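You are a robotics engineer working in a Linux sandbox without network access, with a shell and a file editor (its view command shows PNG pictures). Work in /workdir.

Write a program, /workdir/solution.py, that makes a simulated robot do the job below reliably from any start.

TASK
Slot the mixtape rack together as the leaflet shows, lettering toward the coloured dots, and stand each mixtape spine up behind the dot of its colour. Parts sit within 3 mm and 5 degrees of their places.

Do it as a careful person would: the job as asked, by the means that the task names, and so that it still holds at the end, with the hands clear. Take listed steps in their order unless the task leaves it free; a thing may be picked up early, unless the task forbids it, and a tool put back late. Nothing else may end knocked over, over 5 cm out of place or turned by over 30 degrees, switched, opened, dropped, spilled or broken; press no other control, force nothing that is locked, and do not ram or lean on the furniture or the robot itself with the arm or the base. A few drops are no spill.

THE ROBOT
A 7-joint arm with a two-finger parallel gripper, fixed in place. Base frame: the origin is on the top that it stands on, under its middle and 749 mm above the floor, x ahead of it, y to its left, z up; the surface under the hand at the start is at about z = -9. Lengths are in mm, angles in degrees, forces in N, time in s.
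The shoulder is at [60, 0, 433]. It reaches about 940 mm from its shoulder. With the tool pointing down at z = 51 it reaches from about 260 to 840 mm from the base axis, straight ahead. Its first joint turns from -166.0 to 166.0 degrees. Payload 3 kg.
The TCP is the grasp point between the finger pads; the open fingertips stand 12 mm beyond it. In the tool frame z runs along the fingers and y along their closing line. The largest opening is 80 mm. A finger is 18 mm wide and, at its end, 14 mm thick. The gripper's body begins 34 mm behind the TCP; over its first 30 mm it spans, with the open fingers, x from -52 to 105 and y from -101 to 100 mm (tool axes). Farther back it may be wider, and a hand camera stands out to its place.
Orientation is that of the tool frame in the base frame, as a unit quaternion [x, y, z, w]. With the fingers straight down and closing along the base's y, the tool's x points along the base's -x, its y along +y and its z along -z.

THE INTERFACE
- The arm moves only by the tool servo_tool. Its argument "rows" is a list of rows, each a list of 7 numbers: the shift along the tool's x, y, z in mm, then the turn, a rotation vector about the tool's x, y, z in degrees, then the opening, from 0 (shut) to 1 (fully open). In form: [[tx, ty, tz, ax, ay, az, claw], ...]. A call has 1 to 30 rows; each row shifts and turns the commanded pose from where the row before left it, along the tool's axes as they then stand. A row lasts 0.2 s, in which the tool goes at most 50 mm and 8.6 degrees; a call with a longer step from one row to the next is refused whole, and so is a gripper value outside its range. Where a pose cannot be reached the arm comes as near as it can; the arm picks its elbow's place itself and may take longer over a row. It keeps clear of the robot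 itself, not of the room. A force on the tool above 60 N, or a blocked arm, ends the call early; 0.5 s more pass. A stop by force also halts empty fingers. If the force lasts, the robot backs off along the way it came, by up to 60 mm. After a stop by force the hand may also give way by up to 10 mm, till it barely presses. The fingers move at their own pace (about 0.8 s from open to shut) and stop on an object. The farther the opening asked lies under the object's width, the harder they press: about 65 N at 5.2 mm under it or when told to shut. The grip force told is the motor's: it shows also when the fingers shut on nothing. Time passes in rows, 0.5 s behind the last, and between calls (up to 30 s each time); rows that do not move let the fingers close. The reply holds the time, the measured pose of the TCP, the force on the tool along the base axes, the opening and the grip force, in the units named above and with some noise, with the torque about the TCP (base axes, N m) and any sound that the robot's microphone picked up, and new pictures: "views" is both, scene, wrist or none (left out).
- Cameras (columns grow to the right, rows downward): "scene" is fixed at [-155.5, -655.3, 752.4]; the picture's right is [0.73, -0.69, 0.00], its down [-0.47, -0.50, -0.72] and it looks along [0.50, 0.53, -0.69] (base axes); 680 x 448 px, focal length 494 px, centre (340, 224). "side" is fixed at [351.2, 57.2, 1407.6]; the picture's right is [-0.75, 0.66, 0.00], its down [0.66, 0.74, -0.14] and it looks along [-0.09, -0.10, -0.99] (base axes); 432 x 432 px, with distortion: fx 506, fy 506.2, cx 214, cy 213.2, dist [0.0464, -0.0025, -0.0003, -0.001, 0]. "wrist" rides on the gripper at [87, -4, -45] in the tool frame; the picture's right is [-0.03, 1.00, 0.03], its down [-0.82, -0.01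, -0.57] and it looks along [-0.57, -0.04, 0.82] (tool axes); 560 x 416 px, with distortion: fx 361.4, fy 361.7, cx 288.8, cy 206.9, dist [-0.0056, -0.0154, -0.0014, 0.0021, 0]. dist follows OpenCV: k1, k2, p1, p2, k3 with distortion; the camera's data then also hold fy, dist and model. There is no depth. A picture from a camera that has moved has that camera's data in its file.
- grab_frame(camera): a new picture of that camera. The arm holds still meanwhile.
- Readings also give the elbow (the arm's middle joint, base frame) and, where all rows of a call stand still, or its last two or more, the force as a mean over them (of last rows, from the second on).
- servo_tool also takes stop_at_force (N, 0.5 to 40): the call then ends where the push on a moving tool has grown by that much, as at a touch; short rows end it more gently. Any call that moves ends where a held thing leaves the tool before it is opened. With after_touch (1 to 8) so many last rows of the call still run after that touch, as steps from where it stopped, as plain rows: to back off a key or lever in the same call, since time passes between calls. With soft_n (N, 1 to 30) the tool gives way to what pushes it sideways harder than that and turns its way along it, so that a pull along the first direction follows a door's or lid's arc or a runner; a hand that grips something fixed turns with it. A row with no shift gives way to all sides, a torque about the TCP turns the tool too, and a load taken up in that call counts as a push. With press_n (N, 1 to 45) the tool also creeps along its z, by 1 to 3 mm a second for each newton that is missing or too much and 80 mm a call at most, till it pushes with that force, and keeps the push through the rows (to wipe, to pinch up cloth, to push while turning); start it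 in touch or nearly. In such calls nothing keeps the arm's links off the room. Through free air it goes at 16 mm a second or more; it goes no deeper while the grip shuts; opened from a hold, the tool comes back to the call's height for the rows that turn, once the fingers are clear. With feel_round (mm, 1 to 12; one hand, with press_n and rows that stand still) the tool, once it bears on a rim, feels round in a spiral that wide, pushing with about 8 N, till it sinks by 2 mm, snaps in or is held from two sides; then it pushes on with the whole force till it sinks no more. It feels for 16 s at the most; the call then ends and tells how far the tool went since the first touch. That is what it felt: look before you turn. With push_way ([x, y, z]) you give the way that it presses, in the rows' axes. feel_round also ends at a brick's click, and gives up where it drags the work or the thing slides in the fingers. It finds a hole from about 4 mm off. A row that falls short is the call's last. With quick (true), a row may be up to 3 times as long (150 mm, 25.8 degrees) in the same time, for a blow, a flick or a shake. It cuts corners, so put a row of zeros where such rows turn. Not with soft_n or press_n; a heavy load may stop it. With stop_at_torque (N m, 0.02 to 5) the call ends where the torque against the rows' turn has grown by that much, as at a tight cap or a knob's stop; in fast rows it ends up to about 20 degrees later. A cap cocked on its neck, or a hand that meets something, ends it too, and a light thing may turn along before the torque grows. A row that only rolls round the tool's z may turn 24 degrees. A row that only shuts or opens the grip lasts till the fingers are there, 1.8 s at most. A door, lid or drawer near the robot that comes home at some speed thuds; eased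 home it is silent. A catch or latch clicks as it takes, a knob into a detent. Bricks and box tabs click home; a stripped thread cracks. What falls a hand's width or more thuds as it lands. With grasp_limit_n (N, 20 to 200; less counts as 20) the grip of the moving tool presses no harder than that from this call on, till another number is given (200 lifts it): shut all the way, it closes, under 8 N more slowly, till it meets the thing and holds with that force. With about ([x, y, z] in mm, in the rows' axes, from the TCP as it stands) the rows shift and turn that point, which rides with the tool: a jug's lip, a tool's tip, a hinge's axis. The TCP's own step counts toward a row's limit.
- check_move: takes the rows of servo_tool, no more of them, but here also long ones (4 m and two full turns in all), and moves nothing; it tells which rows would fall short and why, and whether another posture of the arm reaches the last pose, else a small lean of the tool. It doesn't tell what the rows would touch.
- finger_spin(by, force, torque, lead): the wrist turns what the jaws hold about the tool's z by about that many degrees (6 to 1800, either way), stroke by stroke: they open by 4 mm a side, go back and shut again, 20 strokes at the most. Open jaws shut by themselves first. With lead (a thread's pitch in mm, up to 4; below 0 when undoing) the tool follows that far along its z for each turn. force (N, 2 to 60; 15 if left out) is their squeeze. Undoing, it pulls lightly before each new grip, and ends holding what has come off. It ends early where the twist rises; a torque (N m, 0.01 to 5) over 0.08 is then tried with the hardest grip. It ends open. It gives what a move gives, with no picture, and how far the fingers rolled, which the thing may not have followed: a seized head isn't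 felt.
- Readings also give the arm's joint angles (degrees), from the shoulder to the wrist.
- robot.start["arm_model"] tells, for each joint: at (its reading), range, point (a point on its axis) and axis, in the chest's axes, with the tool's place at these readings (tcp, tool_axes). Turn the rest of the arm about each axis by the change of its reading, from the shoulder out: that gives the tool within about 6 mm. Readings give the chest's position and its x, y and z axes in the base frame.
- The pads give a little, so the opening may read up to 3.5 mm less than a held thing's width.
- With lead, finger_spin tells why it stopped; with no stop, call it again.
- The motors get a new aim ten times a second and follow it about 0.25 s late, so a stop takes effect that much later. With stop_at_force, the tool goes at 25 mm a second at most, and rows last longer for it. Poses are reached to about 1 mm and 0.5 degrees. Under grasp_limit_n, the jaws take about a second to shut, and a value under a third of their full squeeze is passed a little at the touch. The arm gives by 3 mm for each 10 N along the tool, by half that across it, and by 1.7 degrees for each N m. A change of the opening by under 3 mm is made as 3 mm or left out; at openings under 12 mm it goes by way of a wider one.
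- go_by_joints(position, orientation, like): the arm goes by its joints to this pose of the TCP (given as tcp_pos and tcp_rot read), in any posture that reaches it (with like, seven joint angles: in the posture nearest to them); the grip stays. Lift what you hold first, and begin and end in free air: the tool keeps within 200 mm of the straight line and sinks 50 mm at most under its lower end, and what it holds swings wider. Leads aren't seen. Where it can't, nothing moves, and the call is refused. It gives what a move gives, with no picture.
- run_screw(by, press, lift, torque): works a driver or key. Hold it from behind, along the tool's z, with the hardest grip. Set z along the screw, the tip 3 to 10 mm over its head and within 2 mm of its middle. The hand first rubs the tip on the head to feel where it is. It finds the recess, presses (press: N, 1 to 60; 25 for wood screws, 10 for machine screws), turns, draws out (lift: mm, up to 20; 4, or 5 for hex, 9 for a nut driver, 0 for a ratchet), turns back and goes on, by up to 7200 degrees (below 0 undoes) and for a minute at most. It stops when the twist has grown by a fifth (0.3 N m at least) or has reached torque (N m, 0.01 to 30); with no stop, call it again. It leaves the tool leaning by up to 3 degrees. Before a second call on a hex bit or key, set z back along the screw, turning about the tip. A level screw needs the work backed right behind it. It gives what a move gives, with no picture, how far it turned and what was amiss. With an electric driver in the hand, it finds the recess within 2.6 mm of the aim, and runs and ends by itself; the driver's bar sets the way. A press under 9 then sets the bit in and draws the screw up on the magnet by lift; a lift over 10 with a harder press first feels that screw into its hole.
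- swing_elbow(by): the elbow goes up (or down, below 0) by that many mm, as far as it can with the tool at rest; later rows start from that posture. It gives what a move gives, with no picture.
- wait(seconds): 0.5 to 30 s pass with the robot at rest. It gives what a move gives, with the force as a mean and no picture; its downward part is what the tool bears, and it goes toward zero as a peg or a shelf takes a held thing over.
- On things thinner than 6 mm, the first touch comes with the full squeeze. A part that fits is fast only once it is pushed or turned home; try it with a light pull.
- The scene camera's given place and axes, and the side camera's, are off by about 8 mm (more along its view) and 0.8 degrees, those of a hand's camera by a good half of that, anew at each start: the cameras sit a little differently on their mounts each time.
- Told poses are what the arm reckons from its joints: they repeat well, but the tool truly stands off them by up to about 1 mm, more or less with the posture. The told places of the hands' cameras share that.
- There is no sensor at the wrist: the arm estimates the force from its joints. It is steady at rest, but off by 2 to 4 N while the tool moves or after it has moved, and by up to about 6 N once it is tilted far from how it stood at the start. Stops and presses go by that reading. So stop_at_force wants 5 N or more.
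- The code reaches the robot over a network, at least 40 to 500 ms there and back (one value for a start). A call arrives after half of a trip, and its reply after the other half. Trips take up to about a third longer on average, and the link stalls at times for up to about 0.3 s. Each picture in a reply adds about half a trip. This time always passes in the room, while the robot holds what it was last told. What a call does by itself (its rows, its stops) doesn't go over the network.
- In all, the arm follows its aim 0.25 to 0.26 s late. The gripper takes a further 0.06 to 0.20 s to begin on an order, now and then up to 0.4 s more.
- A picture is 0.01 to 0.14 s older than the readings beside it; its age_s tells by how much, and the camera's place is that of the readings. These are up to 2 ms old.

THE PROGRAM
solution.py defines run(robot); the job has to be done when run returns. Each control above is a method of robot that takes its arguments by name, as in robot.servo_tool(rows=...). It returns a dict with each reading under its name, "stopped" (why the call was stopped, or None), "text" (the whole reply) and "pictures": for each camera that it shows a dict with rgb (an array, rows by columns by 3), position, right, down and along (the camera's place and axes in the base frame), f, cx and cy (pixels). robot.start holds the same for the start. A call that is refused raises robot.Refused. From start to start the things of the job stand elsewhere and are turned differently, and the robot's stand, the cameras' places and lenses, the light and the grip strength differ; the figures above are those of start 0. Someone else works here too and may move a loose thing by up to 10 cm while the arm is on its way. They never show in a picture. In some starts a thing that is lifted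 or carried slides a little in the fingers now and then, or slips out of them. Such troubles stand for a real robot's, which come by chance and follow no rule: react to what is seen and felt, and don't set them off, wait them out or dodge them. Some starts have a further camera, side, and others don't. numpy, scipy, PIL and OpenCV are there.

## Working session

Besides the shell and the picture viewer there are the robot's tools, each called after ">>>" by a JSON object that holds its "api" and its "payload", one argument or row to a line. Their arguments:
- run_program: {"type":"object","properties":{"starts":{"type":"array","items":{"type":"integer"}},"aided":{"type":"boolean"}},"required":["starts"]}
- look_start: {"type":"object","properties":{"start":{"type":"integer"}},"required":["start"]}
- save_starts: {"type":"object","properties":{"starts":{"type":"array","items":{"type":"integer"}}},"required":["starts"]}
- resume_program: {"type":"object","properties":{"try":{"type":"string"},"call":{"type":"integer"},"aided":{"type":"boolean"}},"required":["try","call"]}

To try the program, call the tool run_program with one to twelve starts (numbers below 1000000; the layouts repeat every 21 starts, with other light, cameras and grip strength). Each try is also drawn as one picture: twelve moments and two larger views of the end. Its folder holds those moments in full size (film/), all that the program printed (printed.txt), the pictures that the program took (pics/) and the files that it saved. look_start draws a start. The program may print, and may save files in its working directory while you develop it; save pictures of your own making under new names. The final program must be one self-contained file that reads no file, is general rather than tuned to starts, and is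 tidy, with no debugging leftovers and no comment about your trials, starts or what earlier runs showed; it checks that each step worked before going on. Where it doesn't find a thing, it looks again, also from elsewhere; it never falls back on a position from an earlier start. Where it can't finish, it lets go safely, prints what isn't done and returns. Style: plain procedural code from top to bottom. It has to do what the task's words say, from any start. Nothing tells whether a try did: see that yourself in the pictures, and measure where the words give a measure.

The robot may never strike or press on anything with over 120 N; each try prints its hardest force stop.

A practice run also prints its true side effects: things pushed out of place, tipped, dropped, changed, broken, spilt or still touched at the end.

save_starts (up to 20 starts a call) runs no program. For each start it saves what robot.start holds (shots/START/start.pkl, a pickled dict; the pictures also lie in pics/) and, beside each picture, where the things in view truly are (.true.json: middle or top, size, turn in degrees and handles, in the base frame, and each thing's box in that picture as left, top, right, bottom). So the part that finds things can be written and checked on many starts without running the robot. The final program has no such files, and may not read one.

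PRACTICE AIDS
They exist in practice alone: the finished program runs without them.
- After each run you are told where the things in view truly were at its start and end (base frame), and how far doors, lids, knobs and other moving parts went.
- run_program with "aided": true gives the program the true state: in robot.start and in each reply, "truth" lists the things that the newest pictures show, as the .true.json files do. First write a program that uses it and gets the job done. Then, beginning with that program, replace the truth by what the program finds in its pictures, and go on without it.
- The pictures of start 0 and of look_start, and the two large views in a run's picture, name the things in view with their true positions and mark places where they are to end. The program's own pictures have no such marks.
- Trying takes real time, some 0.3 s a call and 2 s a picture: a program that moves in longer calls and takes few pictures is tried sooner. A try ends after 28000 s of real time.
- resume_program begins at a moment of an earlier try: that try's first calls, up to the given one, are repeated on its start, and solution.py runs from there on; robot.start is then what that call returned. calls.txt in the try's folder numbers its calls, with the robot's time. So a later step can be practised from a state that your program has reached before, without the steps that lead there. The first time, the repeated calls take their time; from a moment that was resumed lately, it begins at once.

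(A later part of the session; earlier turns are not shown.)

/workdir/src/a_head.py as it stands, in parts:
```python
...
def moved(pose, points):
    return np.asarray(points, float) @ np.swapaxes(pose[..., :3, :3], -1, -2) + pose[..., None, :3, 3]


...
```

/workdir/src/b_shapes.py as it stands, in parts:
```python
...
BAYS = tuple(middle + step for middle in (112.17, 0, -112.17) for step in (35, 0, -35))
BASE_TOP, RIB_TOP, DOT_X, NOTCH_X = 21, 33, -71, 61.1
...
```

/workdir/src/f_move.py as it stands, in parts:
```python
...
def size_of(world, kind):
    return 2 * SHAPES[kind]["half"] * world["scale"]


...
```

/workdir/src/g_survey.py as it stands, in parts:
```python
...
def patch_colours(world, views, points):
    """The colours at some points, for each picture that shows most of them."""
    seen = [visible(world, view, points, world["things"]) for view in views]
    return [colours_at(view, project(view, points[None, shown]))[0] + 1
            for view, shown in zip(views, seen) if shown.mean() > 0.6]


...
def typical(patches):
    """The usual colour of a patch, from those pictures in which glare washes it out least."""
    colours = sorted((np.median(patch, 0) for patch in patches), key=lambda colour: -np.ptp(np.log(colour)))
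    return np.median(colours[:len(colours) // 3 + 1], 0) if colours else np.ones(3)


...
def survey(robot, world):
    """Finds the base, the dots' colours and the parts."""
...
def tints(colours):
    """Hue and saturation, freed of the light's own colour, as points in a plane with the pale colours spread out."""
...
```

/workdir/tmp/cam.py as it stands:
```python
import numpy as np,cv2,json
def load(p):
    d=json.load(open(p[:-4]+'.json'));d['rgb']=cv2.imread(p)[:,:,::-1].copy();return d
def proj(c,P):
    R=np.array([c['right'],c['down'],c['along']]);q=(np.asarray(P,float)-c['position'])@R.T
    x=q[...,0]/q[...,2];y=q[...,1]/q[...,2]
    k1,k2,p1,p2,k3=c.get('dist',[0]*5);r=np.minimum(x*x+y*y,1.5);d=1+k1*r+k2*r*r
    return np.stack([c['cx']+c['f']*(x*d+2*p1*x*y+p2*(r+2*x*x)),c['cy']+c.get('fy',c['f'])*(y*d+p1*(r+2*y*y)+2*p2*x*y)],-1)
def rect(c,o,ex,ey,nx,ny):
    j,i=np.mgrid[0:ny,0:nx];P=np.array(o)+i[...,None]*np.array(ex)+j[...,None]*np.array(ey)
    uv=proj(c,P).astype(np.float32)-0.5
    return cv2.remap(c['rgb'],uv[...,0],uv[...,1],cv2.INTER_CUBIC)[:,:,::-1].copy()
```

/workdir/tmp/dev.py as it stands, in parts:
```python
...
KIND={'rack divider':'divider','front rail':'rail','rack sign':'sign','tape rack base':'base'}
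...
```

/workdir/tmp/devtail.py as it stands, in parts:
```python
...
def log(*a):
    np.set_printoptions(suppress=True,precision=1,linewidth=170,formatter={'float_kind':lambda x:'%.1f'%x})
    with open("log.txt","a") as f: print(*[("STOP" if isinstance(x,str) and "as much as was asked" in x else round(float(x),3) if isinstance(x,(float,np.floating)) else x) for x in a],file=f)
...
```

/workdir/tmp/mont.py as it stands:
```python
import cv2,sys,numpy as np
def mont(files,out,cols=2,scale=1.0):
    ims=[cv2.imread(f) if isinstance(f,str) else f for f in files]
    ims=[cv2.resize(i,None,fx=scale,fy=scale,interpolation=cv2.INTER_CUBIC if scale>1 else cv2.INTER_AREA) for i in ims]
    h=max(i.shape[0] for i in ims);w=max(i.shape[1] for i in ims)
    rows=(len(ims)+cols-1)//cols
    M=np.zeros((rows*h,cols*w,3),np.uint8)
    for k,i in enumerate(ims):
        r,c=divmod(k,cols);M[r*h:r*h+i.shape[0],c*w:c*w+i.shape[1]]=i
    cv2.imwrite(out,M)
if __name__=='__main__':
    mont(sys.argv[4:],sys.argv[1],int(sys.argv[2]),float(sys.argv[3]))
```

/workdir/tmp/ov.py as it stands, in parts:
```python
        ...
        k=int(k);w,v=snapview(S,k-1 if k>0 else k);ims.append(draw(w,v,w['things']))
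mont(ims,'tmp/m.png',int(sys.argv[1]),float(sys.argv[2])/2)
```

>>> {"api": "run_program", "payload": {
  "starts": [22,23,24,25,26,27,28,29,31,32,33,34],
  "aided": true
}}

```text
start 22: the program ran to its end; ended at 952 s after 359 calls; force stops 0; side effects: none; picture: runs/022_start22/film.png
truly, at the start (base frame, mm): rack divider middle [313.0, 48.0, 29.0], turned 174.0 degrees; rack divider middle [309.0, 3.0, 29.0], turned 174.0 degrees; rack divider middle [304.0, -43.0, 29.0], turned -5.0 degrees; rack divider middle [300.0, -89.0, 29.0], turned 174.0 degrees; front rail middle [152.0, -299.0, 17.0], turned 84.0 degrees; rack sign middle [404.0, -324.0, 48.0], turned 84.0 degrees; red mixtape middle [313.0, -688.0, 33.0], turned 174.0 degrees; orange mixtape middle [176.0, -620.0, 33.0], turned 174.0 degrees; yellow mixtape middle [320.0, -616.0, 33.0], turned 174.0 degrees; green mixtape middle [179.0, -584.0, 33.0], turned 174.0 degrees; teal mixtape middle [328.0, -543.0, 33.0], turned 174.0 degrees; blue mixtape middle [172.0, -656.0, 33.0], turned 174.0 degrees; purple mixtape middle [317.0, -652.0, 33.0], turned -6.0 degrees; pink mixtape middle [324.0, -579.0, 33.0], turned 174.0 degrees; white mixtape middle [183.0, -547.0, 33.0], turned 174.0 degrees; mixtape rack leaflet middle [567.0, -162.0, 117.0], turned -94.0 degrees
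truly, at the end (base frame, mm): rack divider middle [261.0, -470.0, 34.0], turned 174.0 degrees; rack divider middle [272.0, -363.0, 34.0], turned -6.0 degrees; rack divider middle [283.0, -257.0, 34.0], turned 174.0 degrees; rack divider middle [294.0, -150.0, 34.0], turned 174.0 degrees; front rail middle [219.0, -304.0, 46.0], turned 84.0 degrees; rack sign middle [335.0, -316.0, 76.0], turned -96.0 degrees; red mixtape middle [291.0, -170.0, 54.0], turned 174.0 degrees; orange mixtape middle [287.0, -203.0, 54.0], turned 175.0 degrees; yellow mixtape middle [285.0, -237.0, 53.0], turned 174.0 degrees; green mixtape middle [281.0, -277.0, 53.0], turned 173.0 degrees; teal mixtape middle [276.0, -310.0, 54.0], turned -6.0 degrees; blue mixtape middle [274.0, -343.0, 53.0], turned 174.0 degrees; purple mixtape middle [270.0, -383.0, 54.0], turned -7.0 degrees; pink mixtape middle [267.0, -417.0, 54.0], turned -6.0 degrees; white mixtape middle [262.0, -450.0, 55.0], turned 174.0 degrees; tape rack base middle [277.0, -310.0, 16.0], turned -96.0 degrees
done

start 23: the program ran to its end; ended at 756 s after 292 calls; force stops 0; side effects: wj mix orange is still touched; picture: runs/022_start23/film.png
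truly, at the start (base frame, mm): rack divider middle [406.0, 78.0, 33.0], turned 148.0 degrees; rack divider middle [382.0, 38.0, 33.0], turned 148.0 degrees; rack divider middle [357.0, -2.0, 33.0], turned 148.0 degrees; rack divider middle [332.0, -42.0, 33.0], turned 148.0 degrees; front rail middle [103.0, -170.0, 21.0], turned 58.0 degrees; rack sign middle [323.0, -305.0, 52.0], turned 58.0 degrees; red mixtape middle [77.0, -599.0, 37.0], turned 148.0 degrees; orange mixtape middle [-19.0, -475.0, 37.0], turned 149.0 degrees; yellow mixtape middle [116.0, -536.0, 37.0], turned 148.0 degrees; green mixtape middle [0.0, -443.0, 37.0], turned 148.0 degrees; teal mixtape middle [155.0, -473.0, 37.0], turned 148.0 degrees; blue mixtape middle [-39.0, -507.0, 37.0], turned 148.0 degrees; purple mixtape middle [96.0, -568.0, 37.0], turned 148.0 degrees; pink mixtape middle [135.0, -504.0, 37.0], turned 148.0 degrees; white mixtape middle [20.0, -412.0, 37.0], turned 148.0 degrees; mixtape rack leaflet middle [575.0, -197.0, 116.0], turned -124.0 degrees
truly, at the end (base frame, mm): rack divider middle [127.0, -378.0, 38.0], turned -31.0 degrees; rack divider middle [185.0, -284.0, 38.0], turned 149.0 degrees; rack divider middle [242.0, -191.0, 38.0], turned 149.0 degrees; rack divider middle [299.0, -97.0, 38.0], turned 149.0 degrees; front rail middle [162.0, -207.0, 50.0], turned 59.0 degrees; rack sign middle [264.0, -268.0, 81.0], turned -121.0 degrees; red mixtape middle [289.0, -115.0, 58.0], turned 148.0 degrees; orange mixtape middle [-16.0, -477.0, 177.0], turned 148.0 degrees; yellow mixtape middle [116.0, -536.0, 37.0], turned 148.0 degrees; green mixtape middle [0.0, -444.0, 37.0], turned 149.0 degrees; teal mixtape middle [155.0, -473.0, 37.0],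 turned 148.0 degrees; blue mixtape middle [-39.0, -507.0, 37.0], turned 148.0 degrees; purple mixtape middle [96.0, -568.0, 37.0], turned 148.0 degrees; pink mixtape middle [135.0, -504.0, 37.0], turned 148.0 degrees; white mixtape middle [20.0, -412.0, 37.0], turned 148.0 degrees; duster middle [-132.0, -682.0, 8.0], its own corners [[-170.0, -635.0, 5.0], [-208.0, -707.0, -6.0], [-28.0, -669.0, -6.0], [-36.0, -580.0, -4.0]], 32% lying open
divider 1: it doesn't sit right
divider 3: it is not where it was
the mixtape for dot 2: the fingers don't hold it
the mixtape for dot 2: there is no clear way for the arm
the mixtape for dot 2: there is no clear way for the arm
gave up

start 24: the program ran to its end; ended at 341 s after 137 calls; force stops 0; side effects: none; picture: runs/022_start24/film.png
truly, at the start (base frame, mm): rack divider middle [274.0, 209.0, 39.0], turned -175.0 degrees; rack divider middle [272.0, 161.0, 39.0], turned -175.0 degrees; rack divider middle [283.0, 115.0, 39.0], turned -175.0 degrees; rack divider middle [287.0, 68.0, 39.0], turned -174.0 degrees; front rail middle [180.0, -173.0, 26.0], turned 95.0 degrees; rack sign middle [438.0, -148.0, 58.0], turned 95.0 degrees; red mixtape middle [418.0, -533.0, 43.0], turned -175.0 degrees; orange mixtape middle [266.0, -491.0, 43.0], turned -174.0 degrees; yellow mixtape middle [411.0, -458.0, 43.0], turned -175.0 degrees; green mixtape middle [263.0, -454.0, 43.0], turned -175.0 degrees; teal mixtape middle [404.0, -384.0, 43.0], turned -175.0 degrees; blue mixtape middle [270.0, -528.0, 43.0], turned -175.0 degrees; purple mixtape middle [414.0, -496.0, 43.0], turned -175.0 degrees; pink mixtape middle [407.0, -421.0, 43.0], turned -175.0 degrees; white mixtape middle [259.0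, -417.0, 43.0], turned -175.0 degrees; mixtape rack leaflet middle [585.0, -33.0, 125.0], turned -83.0 degrees
truly, at the end (base frame, mm): rack divider middle [274.0, 209.0, 39.0], turned -175.0 degrees; rack divider middle [273.0, 161.0, 39.0], turned -175.0 degrees; rack divider middle [283.0, 115.0, 39.0], turned -175.0 degrees; rack divider middle [291.0, 2.0, 57.0], turned -174.0 degrees; front rail middle [180.0, -173.0, 26.0], turned 95.0 degrees; rack sign middle [438.0, -148.0, 58.0], turned 95.0 degrees; red mixtape middle [418.0, -533.0, 43.0], turned -175.0 degrees; orange mixtape middle [266.0, -491.0, 43.0], turned -174.0 degrees; yellow mixtape middle [411.0, -459.0, 43.0], turned -175.0 degrees; green mixtape middle [263.0, -454.0, 43.0], turned -175.0 degrees; teal mixtape middle [404.0, -384.0, 43.0], turned -175.0 degrees; blue mixtape middle [270.0, -528.0, 43.0], turned -175.0 degrees; purple mixtape middle [414.0, -496.0, 43.0], turned -175.0 degrees; pink mixtape middle [407.0, -421.0, 43.0], turned -175.0 degrees; white mixtape middle [259.0, -417.0, 43.0], turned -175.0 degrees; tape rack base middle [308.0, -162.0, 25.0], turned -84.0 degrees
divider 1: the fingers don't hold it
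divider 1: it doesn't sit right
divider 1: it doesn't sit right
gave up

start 25: the program ran to its end; ended at 719 s after 314 calls; force stops 0; side effects: the hand isn't clear of wj mix blue; picture: runs/022_start25/film.png
truly, at the start (base frame, mm): rack divider middle [238.0, -577.0, 31.0], turned -7.0 degrees; rack divider middle [244.0, -529.0, 31.0], turned -7.0 degrees; rack divider middle [250.0, -482.0, 31.0], turned -7.0 degrees; rack divider middle [256.0, -435.0, 31.0], turned -7.0 degrees; front rail middle [414.0, -220.0, 18.0], turned -106.0 degrees; rack sign middle [154.0, -188.0, 50.0], turned -97.0 degrees; red mixtape middle [257.0, 188.0, 35.0], turned -7.0 degrees; orange mixtape middle [398.0, 114.0, 35.0], turned -7.0 degrees; yellow mixtape middle [247.0, 113.0, 35.0], turned -7.0 degrees; green mixtape middle [393.0, 76.0, 35.0], turned -7.0 degrees; teal mixtape middle [238.0, 38.0, 35.0], turned 173.0 degrees; blue mixtape middle [402.0, 151.0, 35.0], turned -7.0 degrees; purple mixtape middle [252.0, 151.0, 35.0], turned -7.0 degrees; pink mixtape middle [252.0, 75.0, 35.0], turned -7.0 degrees; white mixtape middle [389.0, 39.0, 35.0], turned -7.0 degrees; duster middle [412.0, 344.0, 6.0], its own corners [[467.0, 317.0, 3.0], [471.0, 399.0, -9.0], [324.0, 289.0, -9.0], [367.0, 211.0, -7.0]], 32% lying open
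truly, at the end (base frame, mm): rack divider middle [305.0, -38.0, 36.0], turned -7.0 degrees; rack divider middle [291.0, -149.0, 36.0], turned -7.0 degrees; rack divider middle [277.0, -259.0, 36.0], turned -7.0 degrees; rack divider middle [264.0, -370.0, 36.0], turned -7.0 degrees; front rail middle [344.0, -212.0, 48.0], turned -97.0 degrees; rack sign middle [224.0, -196.0, 80.0], turned 83.0 degrees; red mixtape middle [268.0, -349.0, 56.0], turned -7.0 degrees; orange mixtape middle [272.0, -315.0, 56.0], turned -7.0 degrees; yellow mixtape middle [276.0, -280.0, 57.0], turned 173.0 degrees; green mixtape middle [282.0, -239.0, 56.0], turned 172.0 degrees; teal mixtape middle [284.0, -204.0, 56.0], turned 173.0 degrees; blue mixtape middle [401.0, 151.0, 35.0], turned -7.0 degrees; purple mixtape middle [252.0, 151.0, 35.0], turned -7.0 degrees; pink mixtape middle [252.0, 75.0, 35.0], turned -7.0 degrees; white mixtape middle [389.0, 39.0, 35.0], turned -7.0 degrees; duster middle [412.0, 344.0, 6.0], its own corners [[467.0, 317.0, 3.0], [471.0, 399.0, -9.0], [324.0, 289.0, -9.0], [367.0, 211.0, -7.0]], 32% lying open
the mixtape for dot 6: the fingers don't hold it
the mixtape for dot 6: the fingers don't hold it
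the mixtape for dot 6: the fingers don't hold it
gave up

start 26: the program ran to its end; ended at 974 s after 380 calls; force stops 0; side effects: wj swift foot tipped; wj swift knob tipped; picture: runs/022_start26/film.png
truly, at the start (base frame, mm): rack divider middle [420.0, 93.0, 35.0], turned 149.0 degrees; rack divider middle [395.0, 53.0, 35.0], turned 149.0 degrees; rack divider middle [371.0, 12.0, 35.0], turned 149.0 degrees; rack divider middle [346.0, -28.0, 35.0], turned 149.0 degrees; front rail middle [116.0, -159.0, 23.0], turned 59.0 degrees; rack sign middle [339.0, -293.0, 54.0], turned 59.0 degrees; red mixtape middle [94.0, -592.0, 39.0], turned 149.0 degrees; orange mixtape middle [-4.0, -468.0, 39.0], turned 149.0 degrees; yellow mixtape middle [133.0, -528.0, 39.0], turned 149.0 degrees; green mixtape middle [10.0, -433.0, 39.0], turned 149.0 degrees; teal mixtape middle [171.0, -464.0, 39.0], turned 149.0 degrees; blue mixtape middle [-23.0, -500.0, 39.0], turned 149.0 degrees; purple mixtape middle [114.0, -560.0, 39.0], turned 149.0 degrees; pink mixtape middle [152.0, -496.0, 39.0], turned 149.0 degrees; white mixtape middle [35.0, -404.0, 39.0], turned 149.0 degrees; tape rack base middle [228.0, -226.0, 21.0], turned -121.0 degrees
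truly, at the end (base frame, mm): rack divider middle [139.0, -368.0, 40.0], turned -32.0 degrees; rack divider middle [197.0, -274.0, 40.0], turned 148.0 degrees; rack divider middle [255.0, -179.0, 40.0], turned 148.0 degrees; rack divider middle [312.0, -85.0, 40.0], turned 148.0 degrees; front rail middle [175.0, -195.0, 52.0], turned 58.0 degrees; rack sign middle [277.0, -258.0, 84.0], turned -121.0 degrees; red mixtape middle [301.0, -103.0, 61.0], turned -31.0 degrees; orange mixtape middle [284.0, -133.0, 60.0], turned -31.0 degrees; yellow mixtape middle [265.0, -162.0, 61.0], turned -32.0 degrees; green mixtape middle [244.0, -197.0, 61.0], turned -32.0 degrees; teal mixtape middle [225.0, -226.0, 60.0], turned -31.0 degrees; blue mixtape middle [207.0, -256.0, 60.0], turned 149.0 degrees; purple mixtape middle [186.0, -291.0, 61.0], turned 149.0 degrees; pink mixtape middle [170.0, -321.0, 61.0], turned 149.0 degrees; white mixtape middle [150.0, -350.0, 60.0], turned 148.0 degrees; tape rack base middle [226.0, -226.0, 21.0], turned -121.0 degrees
done

start 27: the program ran to its end; ended at 1028 s after 398 calls; force stops 0; side effects: none; picture: runs/022_start27/film.png
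truly, at the start (base frame, mm): rack divider middle [255.0, 250.0, 39.0], turned -170.0 degrees; rack divider middle [263.0, 204.0, 39.0], turned 11.0 degrees; rack divider middle [272.0, 158.0, 39.0], turned -170.0 degrees; rack divider middle [280.0, 112.0, 39.0], turned -170.0 degrees; front rail middle [194.0, -131.0, 27.0], turned 110.0 degrees; rack sign middle [447.0, -88.0, 58.0], turned 100.0 degrees; red mixtape middle [469.0, -466.0, 43.0], turned -170.0 degrees; orange mixtape middle [306.0, -440.0, 43.0], turned 11.0 degrees; yellow mixtape middle [446.0, -396.0, 43.0], turned -170.0 degrees; green mixtape middle [300.0, -404.0, 43.0], turned -170.0 degrees; teal mixtape middle [420.0, -325.0, 43.0], turned -170.0 degrees; blue mixtape middle [313.0, -476.0, 43.0], turned -170.0 degrees; purple mixtape middle [453.0, -432.0, 43.0], turned -170.0 degrees; pink mixtape middle [440.0, -359.0, 43.0], turned -170.0 degrees; white mixtape middle [293.0, -367.0, 43.0], turned 10.0 degrees; duster middle [361.0, -672.0, 15.0], its own corners [[300.0, -662.0, 12.0], [321.0, -742.0, 0.0], [429.0, -593.0, 0.0], [364.0, -532.0, 2.0]], 32% lying open
truly, at the end (base frame, mm): rack divider middle [375.0, -266.0, 44.0], turned 15.0 degrees; rack divider middle [347.0, -161.0, 44.0], turned 15.0 degrees; rack divider middle [319.0, -56.0, 44.0], turned -165.0 degrees; rack divider middle [291.0, 49.0, 44.0], turned -165.0 degrees; front rail middle [276.0, -124.0, 56.0], turned 105.0 degrees; rack sign middle [390.0, -93.0, 87.0], turned -75.0 degrees; red mixtape middle [297.0, 30.0, 64.0], turned -165.0 degrees; orange mixtape middle [305.0, -3.0, 64.0], turned -165.0 degrees; yellow mixtape middle [314.0, -36.0, 64.0], turned 15.0 degrees; green mixtape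 middle [325.0, -75.0, 64.0], turned 15.0 degrees; teal mixtape middle [333.0, -108.0, 64.0], turned 16.0 degrees; blue mixtape middle [341.0, -141.0, 64.0], turned -165.0 degrees; purple mixtape middle [350.0, -181.0, 64.0], turned -166.0 degrees; pink mixtape middle [361.0, -213.0, 64.0], turned -165.0 degrees; white mixtape middle [370.0, -246.0, 64.0], turned 15.0 degrees; tape rack base middle [333.0, -108.0, 25.0], turned -75.0 degrees
the front rail: the rack is not where it was
done

start 28: the program ran to its end; ended at 797 s after 357 calls; force stops 0; side effects: wj swift foot tipped; wj swift collar tipped; wj swift knob tipped; picture: runs/022_start28/film.png
truly, at the start (base frame, mm): rack divider middle [345.0, 132.0, 36.0], turned 171.0 degrees; rack divider middle [346.0, 86.0, 36.0], turned 171.0 degrees; rack divider middle [331.0, 42.0, 36.0], turned 171.0 degrees; rack divider middle [324.0, -4.0, 36.0], turned 171.0 degrees; front rail middle [166.0, -204.0, 24.0], turned 81.0 degrees; rack sign middle [414.0, -243.0, 55.0], turned 81.0 degrees; red mixtape middle [304.0, -599.0, 40.0], turned 171.0 degrees; orange mixtape middle [171.0, -524.0, 40.0], turned 172.0 degrees; yellow mixtape middle [315.0, -528.0, 40.0], turned 171.0 degrees; green mixtape middle [177.0, -488.0, 40.0], turned 171.0 degrees; teal mixtape middle [326.0, -456.0, 40.0], turned 171.0 degrees; blue mixtape middle [165.0, -559.0, 40.0], turned 171.0 degrees; purple mixtape middle [309.0, -563.0, 40.0], turned 171.0 degrees; pink mixtape middle [320.0, -492.0, 40.0], turned -9.0 degrees; white mixtape middle [182.0, -452.0, 40.0], turned 171.0 degrees; tape rack base middle [290.0, -223.0, 23.0], turned -99.0 degrees
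truly, at the end (base frame, mm): rack divider middle [266.0, -381.0, 41.0], turned 171.0 degrees; rack divider middle [282.0, -276.0, 41.0], turned 171.0 degrees; rack divider middle [298.0, -171.0, 41.0], turned 171.0 degrees; rack divider middle [315.0, -66.0, 41.0], turned 171.0 degrees; front rail middle [233.0, -214.0, 53.0], turned 81.0 degrees; rack sign middle [347.0, -233.0, 83.0], turned -99.0 degrees; red mixtape middle [311.0, -85.0, 61.0], turned 172.0 degrees; orange mixtape middle [306.0, -118.0, 61.0], turned -9.0 degrees; yellow mixtape middle [301.0, -151.0, 62.0], turned 171.0 degrees; green mixtape middle [294.0, -191.0, 61.0], turned 170.0 degrees; teal mixtape middle [289.0, -224.0, 60.0], turned -9.0 degrees; blue mixtape middle [284.0, -256.0, 60.0], turned 171.0 degrees; purple mixtape middle [278.0, -296.0, 61.0], turned 170.0 degrees; pink mixtape middle [273.0, -329.0, 60.0], turned 172.0 degrees; white mixtape middle [268.0, -362.0, 61.0], turned 171.0 degrees; tape rack base middle [290.0, -224.0, 23.0], turned -99.0 degrees
done

start 29: the program ran to its end; ended at 575 s after 229 calls; force stops 0; side effects: none; picture: runs/022_start29/film.png
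truly, at the start (base frame, mm): rack divider middle [330.0, 103.0, 36.0], turned 167.0 degrees; rack divider middle [320.0, 58.0, 36.0], turned 167.0 degrees; rack divider middle [310.0, 13.0, 36.0], turned 167.0 degrees; rack divider middle [300.0, -33.0, 36.0], turned 167.0 degrees; front rail middle [126.0, -225.0, 23.0], turned 77.0 degrees; rack sign middle [375.0, -281.0, 54.0], turned 77.0 degrees; red mixtape middle [239.0, -634.0, 40.0], turned 167.0 degrees; orange mixtape middle [109.0, -549.0, 40.0], turned 167.0 degrees; yellow mixtape middle [255.0, -563.0, 40.0], turned 167.0 degrees; green mixtape middle [118.0, -513.0, 40.0], turned 167.0 degrees; teal mixtape middle [271.0, -491.0, 40.0], turned 167.0 degrees; blue mixtape middle [101.0, -585.0, 40.0], turned 167.0 degrees; purple mixtape middle [247.0, -599.0, 40.0], turned 167.0 degrees; pink mixtape middle [263.0, -527.0, 40.0], turned 167.0 degrees; white mixtape middle [126.0, -477.0, 40.0], turned 167.0 degrees; tape rack base middle [250.0, -253.0, 22.0], turned -103.0 degrees
truly, at the end (base frame, mm): rack divider middle [214.0, -411.0, 40.0], turned 167.0 degrees; rack divider middle [238.0, -306.0, 40.0], turned 167.0 degrees; rack divider middle [262.0, -200.0, 40.0], turned 167.0 degrees; rack divider middle [286.0, -95.0, 40.0], turned 168.0 degrees; front rail middle [193.0, -240.0, 52.0], turned 77.0 degrees; rack sign middle [308.0, -266.0, 83.0], turned -103.0 degrees; red mixtape middle [280.0, -114.0, 60.0], turned 167.0 degrees; orange mixtape middle [110.0, -549.0, 40.0], turned 167.0 degrees; yellow mixtape middle [255.0, -563.0, 40.0], turned 167.0 degrees; green mixtape middle [118.0, -513.0, 40.0], turned 167.0 degrees; teal mixtape middle [271.0, -491.0, 40.0],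 turned 167.0 degrees; blue mixtape middle [101.0, -585.0, 40.0], turned 167.0 degrees; purple mixtape middle [247.0, -599.0, 40.0], turned 167.0 degrees; pink mixtape middle [263.0, -527.0, 40.0], turned 167.0 degrees; white mixtape middle [126.0, -477.0, 40.0], turned 167.0 degrees; tape rack base middle [250.0, -253.0, 22.0], turned -103.0 degrees
the mixtape for dot 1: there is no clear way for the arm
the mixtape for dot 1: there is no clear way for the arm
the mixtape for dot 1: it doesn't sit right
gave up

start 31: the program ran to its end; ended at 872 s after 381 calls; force stops 0; side effects: none; picture: runs/022_start31/film.png
truly, at the start (base frame, mm): rack divider middle [276.0, -619.0, 36.0], turned -3.0 degrees; rack divider middle [278.0, -572.0, 36.0], turned -3.0 degrees; rack divider middle [287.0, -526.0, 36.0], turned -3.0 degrees; rack divider middle [284.0, -478.0, 36.0], turned -3.0 degrees; front rail middle [427.0, -256.0, 23.0], turned -93.0 degrees; rack sign middle [168.0, -241.0, 55.0], turned -93.0 degrees; red mixtape middle [247.0, 136.0, 40.0], turned -3.0 degrees; orange mixtape middle [391.0, 72.0, 40.0], turned -3.0 degrees; yellow mixtape middle [243.0, 62.0, 40.0], turned -3.0 degrees; green mixtape middle [388.0, 34.0, 40.0], turned -3.0 degrees; teal mixtape middle [238.0, -13.0, 40.0], turned -3.0 degrees; blue mixtape middle [393.0, 109.0, 40.0], turned -3.0 degrees; purple mixtape middle [245.0, 99.0, 40.0], turned -3.0 degrees; pink mixtape middle [240.0, 25.0, 40.0], turned -3.0 degrees; white mixtape middle [386.0, -3.0, 40.0], turned -3.0 degrees; mixtape rack leaflet middle [3.0, -357.0, 119.0], turned 86.0 degrees
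truly, at the end (base frame, mm): rack divider middle [308.0, -84.0, 41.0], turned 176.0 degrees; rack divider middle [301.0, -194.0, 41.0], turned -4.0 degrees; rack divider middle [295.0, -304.0, 41.0], turned -4.0 degrees; rack divider middle [288.0, -414.0, 41.0], turned -4.0 degrees; front rail middle [358.0, -253.0, 53.0], turned -93.0 degrees; rack sign middle [239.0, -245.0, 84.0], turned 87.0 degrees; red mixtape middle [291.0, -393.0, 62.0], turned 177.0 degrees; orange mixtape middle [293.0, -359.0, 63.0], turned 176.0 degrees; yellow mixtape middle [296.0, -324.0, 61.0], turned -3.0 degrees; green mixtape middle [296.0, -283.0, 61.0], turned -4.0 degrees; teal mixtape middle [298.0, -249.0, 61.0], turned -3.0 degrees; blue mixtape middle [301.0, -214.0, 61.0], turned 177.0 degrees; purple mixtape middle [305.0, -173.0, 61.0], turned -4.0 degrees; pink mixtape middle [305.0, -139.0, 61.0], turned -4.0 degrees; white mixtape middle [308.0, -105.0, 62.0], turned -3.0 degrees; tape rack base middle [298.0, -249.0, 22.0], turned 87.0 degrees
divider 3: the fingers don't hold it
the mixtape for dot 1: it doesn't sit right
done

start 32: the program ran to its end; ended at 471 s after 201 calls; force stops 0; side effects: wj mix purple is still touched; picture: runs/022_start32/film.png
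truly, at the start (base frame, mm): rack divider middle [317.0, -56.0, 39.0], turned 173.0 degrees; rack divider middle [312.0, -102.0, 39.0], turned 173.0 degrees; rack divider middle [306.0, -148.0, 39.0], turned 173.0 degrees; rack divider middle [306.0, -195.0, 39.0], turned 173.0 degrees; front rail middle [145.0, -408.0, 27.0], turned -89.0 degrees; rack sign middle [399.0, -435.0, 58.0], turned 83.0 degrees; red mixtape middle [298.0, -801.0, 43.0], turned 173.0 degrees; orange mixtape middle [160.0, -728.0, 43.0], turned 173.0 degrees; yellow mixtape middle [307.0, -728.0, 43.0], turned 173.0 degrees; green mixtape middle [165.0, -691.0, 43.0], turned 173.0 degrees; teal mixtape middle [316.0, -655.0, 43.0], turned 173.0 degrees; blue mixtape middle [156.0, -764.0, 43.0], turned 173.0 degrees; purple mixtape middle [302.0, -764.0, 43.0], turned 173.0 degrees; pink mixtape middle [311.0, -691.0, 43.0], turned 173.0 degrees; white mixtape middle [169.0, -655.0, 43.0], turned 173.0 degrees; tape rack base middle [272.0, -419.0, 25.0], turned -97.0 degrees
truly, at the end (base frame, mm): rack divider middle [252.0, -580.0, 44.0], turned 173.0 degrees; rack divider middle [265.0, -473.0, 44.0], turned 173.0 degrees; rack divider middle [279.0, -365.0, 44.0], turned 173.0 degrees; rack divider middle [292.0, -257.0, 44.0], turned 173.0 degrees; front rail middle [213.0, -411.0, 56.0], turned -97.0 degrees; rack sign middle [330.0, -427.0, 87.0], turned -97.0 degrees; red mixtape middle [298.0, -801.0, 43.0], turned 173.0 degrees; orange mixtape middle [160.0, -728.0, 43.0], turned 173.0 degrees; yellow mixtape middle [307.0, -728.0, 43.0], turned 173.0 degrees; green mixtape middle [165.0, -691.0, 43.0], turned 173.0 degrees; teal mixtape middle [316.0, -655.0, 43.0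], turned 173.0 degrees; blue mixtape middle [156.0, -764.0, 43.0], turned 173.0 degrees; purple mixtape middle [303.0, -764.0, 43.0], turned 173.0 degrees; pink mixtape middle [311.0, -691.0, 43.0], turned 173.0 degrees; white mixtape middle [169.0, -655.0, 43.0], turned 173.0 degrees; duster middle [143.0, -966.0, 15.0], its own corners [[88.0, -939.0, 12.0], [84.0, -1021.0, 0.0], [231.0, -911.0, 0.0], [187.0, -833.0, 2.0]], 32% lying open
the mixtape for dot 1: the fingers did not get round it
the mixtape for dot 1: the fingers did not get round it
the mixtape for dot 1: the fingers did not get round it
gave up

start 33: the program ran to its end; ended at 854 s after 364 calls; force stops 0; side effects: wj swift foot tipped; wj swift collar tipped; wj swift knob tipped; picture: runs/022_start33/film.png
truly, at the start (base frame, mm): rack divider middle [284.0, 188.0, 32.0], turned -175.0 degrees; rack divider middle [287.0, 144.0, 32.0], turned -175.0 degrees; rack divider middle [291.0, 99.0, 32.0], turned -176.0 degrees; rack divider middle [295.0, 54.0, 32.0], turned -175.0 degrees; front rail middle [189.0, -174.0, 20.0], turned 95.0 degrees; rack sign middle [435.0, -154.0, 50.0], turned 94.0 degrees; red mixtape middle [411.0, -520.0, 36.0], turned -175.0 degrees; orange mixtape middle [267.0, -478.0, 36.0], turned -175.0 degrees; yellow mixtape middle [405.0, -449.0, 36.0], turned -175.0 degrees; green mixtape middle [264.0, -442.0, 36.0], turned -174.0 degrees; teal mixtape middle [400.0, -378.0, 36.0], turned 4.0 degrees; blue mixtape middle [270.0, -513.0, 36.0], turned -175.0 degrees; purple mixtape middle [408.0, -484.0, 36.0], turned -175.0 degrees; pink mixtape middle [403.0, -413.0, 36.0], turned -175.0 degrees; white mixtape middle [261.0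, -407.0, 36.0], turned -175.0 degrees; mixtape rack leaflet middle [591.0, -55.0, 124.0], turned -85.0 degrees
truly, at the end (base frame, mm): rack divider middle [324.0, -321.0, 37.0], turned -176.0 degrees; rack divider middle [316.0, -216.0, 37.0], turned -176.0 degrees; rack divider middle [307.0, -112.0, 37.0], turned -176.0 degrees; rack divider middle [299.0, -8.0, 37.0], turned -176.0 degrees; front rail middle [255.0, -168.0, 48.0], turned 95.0 degrees; rack sign middle [369.0, -160.0, 78.0], turned -85.0 degrees; red mixtape middle [300.0, -27.0, 56.0], turned -176.0 degrees; orange mixtape middle [302.0, -60.0, 56.0], turned -175.0 degrees; yellow mixtape middle [305.0, -92.0, 56.0], turned -176.0 degrees; green mixtape middle [310.0, -131.0, 56.0], turned 4.0 degrees; teal mixtape middle [312.0, -164.0, 56.0], turned -175.0 degrees; blue mixtape middle [313.0, -197.0, 56.0], turned -175.0 degrees; purple mixtape middle [317.0, -236.0, 56.0], turned -176.0 degrees; pink mixtape middle [321.0, -268.0, 56.0], turned 4.0 degrees; white mixtape middle [322.0, -301.0, 58.0], turned -176.0 degrees; tape rack base middle [312.0, -164.0, 19.0], turned -85.0 degrees
done

start 34: the program ran to its end; ended at 863 s after 391 calls; force stops 0; side effects: none; picture: runs/022_start34/film.png
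truly, at the start (base frame, mm): rack divider middle [272.0, -175.0, 35.0], turned -51.0 degrees; rack divider middle [309.0, -149.0, 35.0], turned -51.0 degrees; rack divider middle [344.0, -120.0, 35.0], turned -51.0 degrees; rack divider middle [380.0, -92.0, 35.0], turned -51.0 degrees; front rail middle [629.0, -49.0, 23.0], turned -141.0 degrees; rack sign middle [472.0, 144.0, 54.0], turned -141.0 degrees; red mixtape middle [789.0, 333.0, 39.0], turned -51.0 degrees; orange mixtape middle [837.0, 189.0, 39.0], turned -51.0 degrees; yellow mixtape middle [734.0, 288.0, 39.0], turned -51.0 degrees; green mixtape middle [809.0, 167.0, 39.0], turned -51.0 degrees; teal mixtape middle [678.0, 243.0, 39.0], turned -51.0 degrees; blue mixtape middle [864.0, 212.0, 39.0], turned -51.0 degrees; purple mixtape middle [765.0, 306.0, 39.0], turned 128.0 degrees; pink mixtape middle [706.0, 265.0, 39.0], turned -51.0 degrees; white mixtape middle [781.0, 144.0, 39.0], turned -51.0 degrees; tape rack base middle [550.0, 48.0, 22.0], turned 39.0 degrees
truly, at the end (base frame, mm): rack divider middle [673.0, 147.0, 40.0], turned -51.0 degrees; rack divider middle [591.0, 81.0, 40.0], turned -51.0 degrees; rack divider middle [510.0, 14.0, 40.0], turned -51.0 degrees; rack divider middle [428.0, -52.0, 40.0], turned -51.0 degrees; front rail middle [586.0, 3.0, 52.0], turned -141.0 degrees; rack sign middle [514.0, 92.0, 82.0], turned 39.0 degrees; red mixtape middle [445.0, -41.0, 60.0], turned 130.0 degrees; orange mixtape middle [469.0, -19.0, 59.0], turned -50.0 degrees; yellow mixtape middle [494.0, 2.0, 59.0], turned -51.0 degrees; green mixtape middle [525.0, 27.0, 60.0], turned -52.0 degrees; teal mixtape middle [550.0, 48.0, 60.0], turned 128.0 degrees; blue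 mixtape middle [577.0, 67.0, 59.0], turned 129.0 degrees; purple mixtape middle [607.0, 94.0, 60.0], turned 128.0 degrees; pink mixtape middle [632.0, 114.0, 60.0], turned 130.0 degrees; white mixtape middle [658.0, 135.0, 59.0], turned -51.0 degrees; tape rack base middle [551.0, 48.0, 22.0], turned 39.0 degrees
divider 3: it doesn't sit right
the mixtape for dot 6: the fingers did not get round it
done
```

```bash
cd /workdir; for d in runs/022_*; do echo "== $d"; grep -e '!!' -e TROUBLE -e END -e UNKNOWN $d/log.txt | cut -c1-170 | sed "s/; the commanded pose is now the measured one//"; done
```

```text
== runs/022_start22
END real 917 cpu 83
== runs/022_start23
TROUBLE divider 1 it doesn't sit right [297.7 -103.8 227.6 -49.7 -149.0 -6.1]
UNKNOWN rack divider [299.0, -97.0, 38.0] 149.0 0 [8.0, 68.0]
UNKNOWN tape rack base [213.0, -237.0, 19.0] -122.0 0 [3.0, 35.0]
TROUBLE divider 3 it is not where it was [388.0 34.3 118.8 49.1 173.2 -0.7]
UNKNOWN rack divider [241.0, -191.0, 38.0] 149.0 0 [8.0, 68.0]
  !! 645.1 {'stopped in row 9': 'the held thing left the tool'} [-32.4, -467.3, 124.8]
TROUBLE the mixtape for dot 2 the fingers don't hold it [-32.4 -467.3 124.8 47.3 173.6 0.0]
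UNKNOWN rack divider [242.0, -191.0, 38.0] 149.0 0 [8.0, 68.0]
UNKNOWN rack sign [264.0, -268.0, 81.0] -121.0 0 [32.0, 130.0]
UNKNOWN white mixtape [20.0, -412.0, 37.0] 148.0 0 [3.0, 72.0]
TROUBLE the mixtape for dot 2 there is no clear way for the arm [-23.1 -472.1 209.8 -49.1 -172.9 -0.0]
UNKNOWN rack divider [242.0, -191.0, 38.0] 149.0 0 [8.0, 68.0]
UNKNOWN rack sign [264.0, -268.0, 81.0] -121.0 0 [32.0, 130.0]
UNKNOWN red mixtape [289.0, -115.0, 58.0] 148.0 0 [24.0, 92.0]
UNKNOWN white mixtape [20.0, -412.0, 37.0] 148.0 0 [3.0, 72.0]
TROUBLE the mixtape for dot 2 there is no clear way for the arm [-22.4 -472.5 209.4 -49.1 -172.9 0.2]
END real 703 cpu 75
== runs/022_start24
  !! 97.2 {'stopped in row 6': 'the held thing left the tool'} [300.4, 69.4, 97.6]
TROUBLE divider 1 the fingers don't hold it [300.4 69.4 97.6 8.3 -159.5 1.8]
TROUBLE divider 1 it doesn't sit right [294.4 2.8 237.5 8.7 -161.8 -1.1]
TROUBLE divider 1 it doesn't sit right [294.9 2.5 236.4 8.7 -161.8 -1.3]
END real 292 cpu 34
== runs/022_start25
  !! 639.5 {'stopped in row 9': 'the held thing left the tool'} [395.1, 151.7, 114.3]
TROUBLE the mixtape for dot 6 the fingers don't hold it [395.1 151.7 114.3 -9.3 -159.8 -2.3]
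  !! 679.1 {'stopped in row 8': 'the held thing left the tool'} [400.8, 152.0, 116.3]
TROUBLE the mixtape for dot 6 the fingers don't hold it [400.8 152.0 116.3 -9.7 -159.5 -1.6]
  !! 718.8 {'stopped in row 1': 'the held thing left the tool'} [406.4, 150.6, 83.7]
TROUBLE the mixtape for dot 6 the fingers don't hold it [406.4 150.6 83.7 -178.5 9.7 16.5]
END real 723 cpu 63
== runs/022_start26
END real 1088 cpu 83
== runs/022_start27
TROUBLE the front rail the rack is not where it was [265.9 -135.8 187.9 -133.4 110.6 11.7]
  !! 397.7 {'out of reach, approached as far as the arm can': 'row 9 (row 9: joint 5, 6 at its end (1 is at the shoulder); short by 4.0 mm and 0.0 degrees)'} [265.9, -136
  !! 433.5 {'out of reach, approached as far as the arm can': 'row 26 (row 26: joint 5, 6 at its end (1 is at the shoulder); short by 4.0 mm and 0.0 degrees)'} [198.2, -1
END real 1027 cpu 100
== runs/022_start28
END real 877 cpu 77
== runs/022_start29
TROUBLE the mixtape for dot 1 there is no clear way for the arm [225.4 -631.0 207.9 -20.0 -178.7 0.4]
TROUBLE the mixtape for dot 1 there is no clear way for the arm [224.0 -631.7 208.4 -20.1 -178.6 0.4]
TROUBLE the mixtape for dot 1 it doesn't sit right [280.3 -115.1 160.6 -20.1 -178.2 -0.2]
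END real 596 cpu 62
== runs/022_start31
  !! 171.1 {'stopped in row 5': 'the held thing left the tool'} [285.2, -572.6, 96.0]
TROUBLE divider 3 the fingers don't hold it [285.2 -572.6 96.0 5.0 179.8 -2.2]
TROUBLE the mixtape for dot 1 it doesn't sit right [275.8 -392.0 161.7 5.6 179.2 0.0]
END real 866 cpu 89
== runs/022_start32
TROUBLE the mixtape for dot 1 the fingers did not get round it [283.9 -792.9 94.3 169.7 -9.5 29.6]
TROUBLE the mixtape for dot 1 the fingers did not get round it [276.8 -792.6 94.3 169.9 -9.3 29.4]
TROUBLE the mixtape for dot 1 the fingers did not get round it [269.4 -792.0 94.3 170.0 -9.0 29.3]
END real 482 cpu 53
== runs/022_start33
END real 917 cpu 90
== runs/022_start34
TROUBLE divider 3 it doesn't sit right [609.5 42.1 229.3 163.1 -67.2 11.3]
TROUBLE the mixtape for dot 6 the fingers did not get round it [849.3 226.7 85.4 148.6 -72.2 42.5]
UNKNOWN red mixtape [445.0, -41.0, 60.0] 130.0 0 [27.0, 93.0]
END real 860 cpu 62
```

```bash
cd /workdir; cat > tmp/lg.sh <<'EOF'
#!/bin/bash
# usage: lg.sh start pattern before after
d=$(ls -d runs/*_start$1 | tail -1)
grep -v -e ^cand -e base_in -e '0.0 0$' $d/log.txt | grep -m1 -B$3 -A$4 -e "$2" | cut -c1-150
EOF
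chmod +x tmp/lg.sh; tmp/lg.sh 23 level 0 3; tmp/lg.sh 23 "take divider" 0 62
```

```text
level 3.442 touch 3.319
mount [3.1 -3.0 -7.2 0.8 0.1 -0.6] 0.978 [213.0 -237.2 6.6 -0.0 0.0 -31.5] [0.5 0.3 0.3 0.1 0.1 0.0]
  refit base  [-0.0 0.0 0.2 0.0 -0.0 0.0] 0.95 2466
  refit tape  [0.2 -0.1 -0.6 0.1 -0.0 -0.0] 0.97 201
take divider [0.0 0.0 52.7 177.3 -0.0 31.3] 0 1 8 5.0
 snap 12 t 93.6
  refit divider  [-0.0 -0.0 0.3 -0.5 0.1 -0.0] 1.0 50
  width 7.8 7.8 [-0.8, -0.3, 1.4]
  lifted [-1.2, -2.0, -0.3] 6.7 None
 snap 13 t 112.0
  refit divider held [0.6 0.3 -4.6 0.2 2.5 0.1] 0.96 33
  true [0.8 -0.1 -6.7] 0 0.326
  refit base  [-0.3 -0.4 0.2 0.1 0.1 0.1] 0.97 148
 snap 14 t 116.4
  refit divider held [-0.0 0.1 -1.3 0.1 -0.7 -0.1] 0.94 35
  true [1.2 -0.1 -5.7] 3 6.326
  refit base  [0.1 0.2 -0.0 0.1 0.1 -0.1] 0.92 96
  end [5.8 0.0 -14.3 0.2 0.2 -0.1] STOP [-0.7, -0.4, 1.6]
  pressed 20 [-0.5 -0.2 -12.1 -0.0 0.1 -0.0] STOP [-1.2, -1.4, 1.0]
  pressed 30 [-0.6 -0.5 -12.1 -0.0 0.1 -0.0] STOP [-1.1, -0.5, 1.6]
  pressed 40 [-1.1 -0.3 -11.1 -0.0 0.1 -0.0] STOP [-1.2, -1.4, 2.6]
 snap 15 t 135.6
  refit base  [0.2 -0.2 -0.2 0.1 0.0 0.1] 0.9 216
  refit divider  [1.4 -0.2 5.2 -0.2 -7.0 -0.1] 0.91 83
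  misfit [2.0 -0.2 5.7 0.9 -0.3 24.4]
 snap 16 t 165.4
  refit base  [-0.3 0.4 0.5 -0.1 0.0 -0.1] 0.91 291
  refit divider  [3.4 1.5 -4.6 1.9 -4.3 -0.1] 0.81 50
  misfit [6.9 1.6 -4.1 3.9 1.0 25.9]
 snap 17 t 194.5
  refit base  [-0.1 -0.3 0.0 -0.0 0.0 0.0] 0.94 280
  refit divider  [0.1 -0.1 -0.0 -0.2 -0.2 -0.1] 0.8 51
  misfit [7.0 1.5 -4.4 3.9 0.7 26.1]
 snap 18 t 224.0
  refit base  [0.4 0.3 -0.3 0.1 -0.0 0.1] 0.93 283
  refit divider  [-0.0 0.3 0.1 0.3 0.1 0.2] 0.78 50
  misfit [6.9 1.5 -4.2 3.9 1.3 26.2]
 snap 19 t 253.8
  refit base  [-0.2 -0.2 0.1 -0.0 0.0 -0.0] 0.95 283
  refit divider  [0.3 0.0 0.3 0.0 -0.2 0.0] 0.85 51
  misfit [7.2 1.5 -4.0 4.1 1.3 26.7]
TROUBLE divider 1 it doesn't sit right [297.7 -103.8 227.6 -49.7 -149.0 -6.1]
 snap 20 t 256.9
 snap 21 t 258.9
 snap 22 t 262.1
  refit base  [-0.0 -0.1 -0.2 0.1 -0.3 0.1] 0.9 844
  refit sign  [0.2 0.0 0.1 0.1 0.0 0.0] 0.92 155
  refit divider  [-5.8 -1.5 -9.8 -1.4 8.6 0.2] 0.95 184
  refit divider  [0.6 1.0 -0.0 1.4 -0.1 -0.1] 0.95 153
  refit rail  [-0.2 -0.4 0.0 -0.3 -0.0 -0.0] 0.92 172
  refit divider  [0.4 -1.2 -0.1 -1.1 -0.0 -0.1] 0.99 233
  refit divider  [0.2 -0.9 0.1 -0.6 0.0 -0.0] 0.93 216
UNKNOWN rack divider [299.0, -97.0, 38.0] 149.0 0 [8.0, 68.0]
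UNKNOWN tape rack base [213.0, -237.0, 19.0] -122.0 0 [3.0, 35.0]
 snap 23 t 262.1
  refit base  [0.3 -0.9 -0.6 -0.1 -0.1 -0.1] 0.94 198
  refit divider  [-0.4 -0.1 -0.6 -0.1 0.8 -0.1] 0.9 63
  misfit [1.7 -0.1 -3.0 1.6 0.4 2.9]
 snap 24 t 285.6
  refit base  [-0.1 1.1 0.9 0.1 0.0 0.1] 0.98 302
  refit divider  [-0.9 0.3 -0.3 0.2 1.2 0.0] 1.0 72
  misfit [0.7 0.1 -1.6 0.7 0.7 0.9]
take divider [7.0 0.0 52.7 -0.0 -160.0 -0.0] 0 0 8 4.1
 snap 25 t 292.6
  refit divider  [-0.2 0.7 0.6 1.0 -0.2 0.0] 0.94 76
  width 7.8 7.8 [-0.6, -1.4, 2.2]
  lifted [0.1, -0.3, 0.4] 7.7 None
```

```bash
cd /workdir; cat > tmp/lv.py <<'EOF'
exec(open('tmp/dev.py').read())
NAMES='red orange yellow green teal blue purple pink white'.split()
for d in sorted(glob.glob('runs/'+sys.argv[1]+'_*')):
    if not os.path.exists(d+'/survey.pkl'): continue
    D=pickle.load(open(d+'/survey.pkl','rb'));w=D['world'];T=D['truth']
    L=[l.strip() for l in open(d+'/log.txt') if l.startswith('level')][0]
    z=np.mean([t['foot_top_z'][0] for t in T if 'mixtape' in t['name'] and 'leaf' not in t['name']])
    sg=[t for t in T if t['name']=='rack sign'][0];s=sg['size'][0]/370
    z=np.mean([t['centre'][2]-size_of({'scale':s},k)[2]/2 for t in T for k in [KIND.get(t['name'],'tape' if t['name']=='red mixtape' else None)] if k])
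    tapes=[t for t in w['things'] if t['kind']=='tape']
    names=[min(T,key=lambda x:np.linalg.norm(np.array(x.get('centre',[0,0,0]))[:2]-t['pose'][:2,3]))['name'].split()[0] for t in tapes]
    C=((w['dots'][:,None]-tints([typical(t['colours']) for t in tapes]))**2).sum(2)
    r,c=linear_sum_assignment(C);ok=[names[k] for k in c]==[NAMES[k] for k in r];m=[]
    for i,j in zip(r,c):
        C2=C.copy();C2[i,j]=99;m.append((C2[linear_sum_assignment(C2)].sum()-C[r,c].sum(),NAMES[i]))
    print(d[5:],L,'-> %.1f true %.1f scale %.3f/%.3f'%(w['level'],z,w['scale'],s),len(w['things']),ok,'%.2f %s'%min(m))
EOF
python3 tmp/lv.py 022; sed -n 20,30p runs/022_start23/calls.txt
```

```text
022_start22 level 0.115 touch -0.154 -> -0.1 true -0.2 scale 0.956/0.957 16 True 0.16 pink
022_start23 level 3.442 touch 3.319 -> 6.6 true 3.1 scale 0.978/0.978 16 True 0.03 pink
022_start24 level 9.642 touch -0.603 -> 8.9 true 8.9 scale 0.980/0.981 16 True 0.21 orange
022_start25 level 1.981 touch -1.161 -> 0.8 true 0.5 scale 0.993/0.995 16 True 0.13 pink
022_start26 level 5.349 touch -0.099 -> 5.2 true 4.8 scale 0.987/0.986 16 True 0.24 pink
022_start27 level 10.603 touch -0.858 -> 9.7 true 9.4 scale 0.968/0.970 16 True 0.20 orange
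022_start28 level 5.667 touch 1.535 -> 7.1 true 7.0 scale 0.951/0.951 16 True 0.24 orange
022_start29 level 6.434 touch 0.023 -> 6.4 true 6.2 scale 0.964/0.965 16 True 0.20 orange
022_start31 level 5.883 touch 0.227 -> 6.0 true 5.8 scale 0.982/0.984 16 True 0.31 orange
022_start32 level 8.73 touch 1.124 -> 9.8 true 9.4 scale 0.968/0.968 16 True 0.19 pink
022_start33 level 4.155 touch -0.29 -> 3.8 true 3.4 scale 0.932/0.935 16 True 0.23 orange
022_start34 level 4.828 touch 2.006 -> 6.7 true 6.4 scale 0.941/0.941 16 True 0.06 pink
20 36.5 s go_by_joints
21 36.7 s grab_frame
22 44.3 s servo_tool
23 47.8 s go_by_joints
24 49.7 s go_by_joints
25 56.4 s servo_tool
26 58.2 s servo_tool
27 59.9 s servo_tool
28 69.1 s go_by_joints
29 72.7 s go_by_joints
30 74.0 s go_by_joints
```

```bash
cd /workdir; cat > tmp/t6.py <<'EOF'
exec(open('tmp/dev.py').read())
ims=[]
for n in (23,34,25):
    D=pickle.load(open(f'runs/022_start{n}/survey.pkl','rb'));w=D['world'];views=D['views']
    for v in views: v['image']=v['image'].astype(np.float32)
    base=w['base']['pose']
    for bay in BAYS[-2:]:
        a=np.arange(12)*np.pi/6
        ring=moved(base,np.c_[DOT_X+1.2*np.cos(a),bay+1.2*np.sin(a),np.full(12,BASE_TOP)]*w['scale'])
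        print(n,[(i,*np.median(p[0],0).round().astype(int).tolist()) for i,v in enumerate(views) for p in [patch_colours(w,[v],ring)] if p])
    print(w['dots'][-3:].ravel())
    ims+=[v['image'][:,:,::-1].astype(np.uint8) for v in views[-1:]]
mont(ims,'tmp/m.png',3,0.8)
EOF
python3 tmp/t6.py
```

```text
23 [(0, 255, 255, 252), (1, 256, 254, 250), (2, 256, 256, 255), (4, 256, 256, 237), (5, 256, 256, 255), (6, 255, 256, 255), (7, 256, 255, 250), (10, 256, 255, 255)]
23 [(0, 256, 256, 254), (1, 256, 256, 249), (2, 255, 255, 254), (4, 256, 256, 238), (5, 256, 256, 256), (6, 255, 256, 254), (7, 256, 256, 252), (10, 256, 256, 255)]
[-0.08 -0.84  0.    0.    0.    0.07]
34 [(0, 256, 189, 192), (1, 256, 203, 209), (2, 256, 191, 197), (5, 256, 194, 202), (6, 256, 191, 197), (7, 256, 190, 192), (10, 256, 199, 206)]
34 [(0, 256, 243, 228), (1, 256, 255, 245), (2, 256, 248, 236), (5, 256, 248, 237), (6, 256, 247, 235), (7, 256, 247, 231), (10, 256, 256, 247)]
[ 0.31 -0.79  0.72 -0.19  0.    0.  ]
25 [(0, 256, 240, 237), (1, 256, 230, 230), (2, 256, 235, 240), (5, 256, 212, 222), (6, 256, 227, 230), (7, 256, 242, 213), (10, 256, 225, 233)]
25 [(0, 256, 256, 245), (1, 256, 255, 249), (2, 256, 256, 252), (5, 256, 256, 254), (6, 256, 256, 252), (7, 256, 256, 239), (10, 256, 256, 255)]
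[ 0.17 -0.83  0.59 -0.12  0.    0.  ]
```

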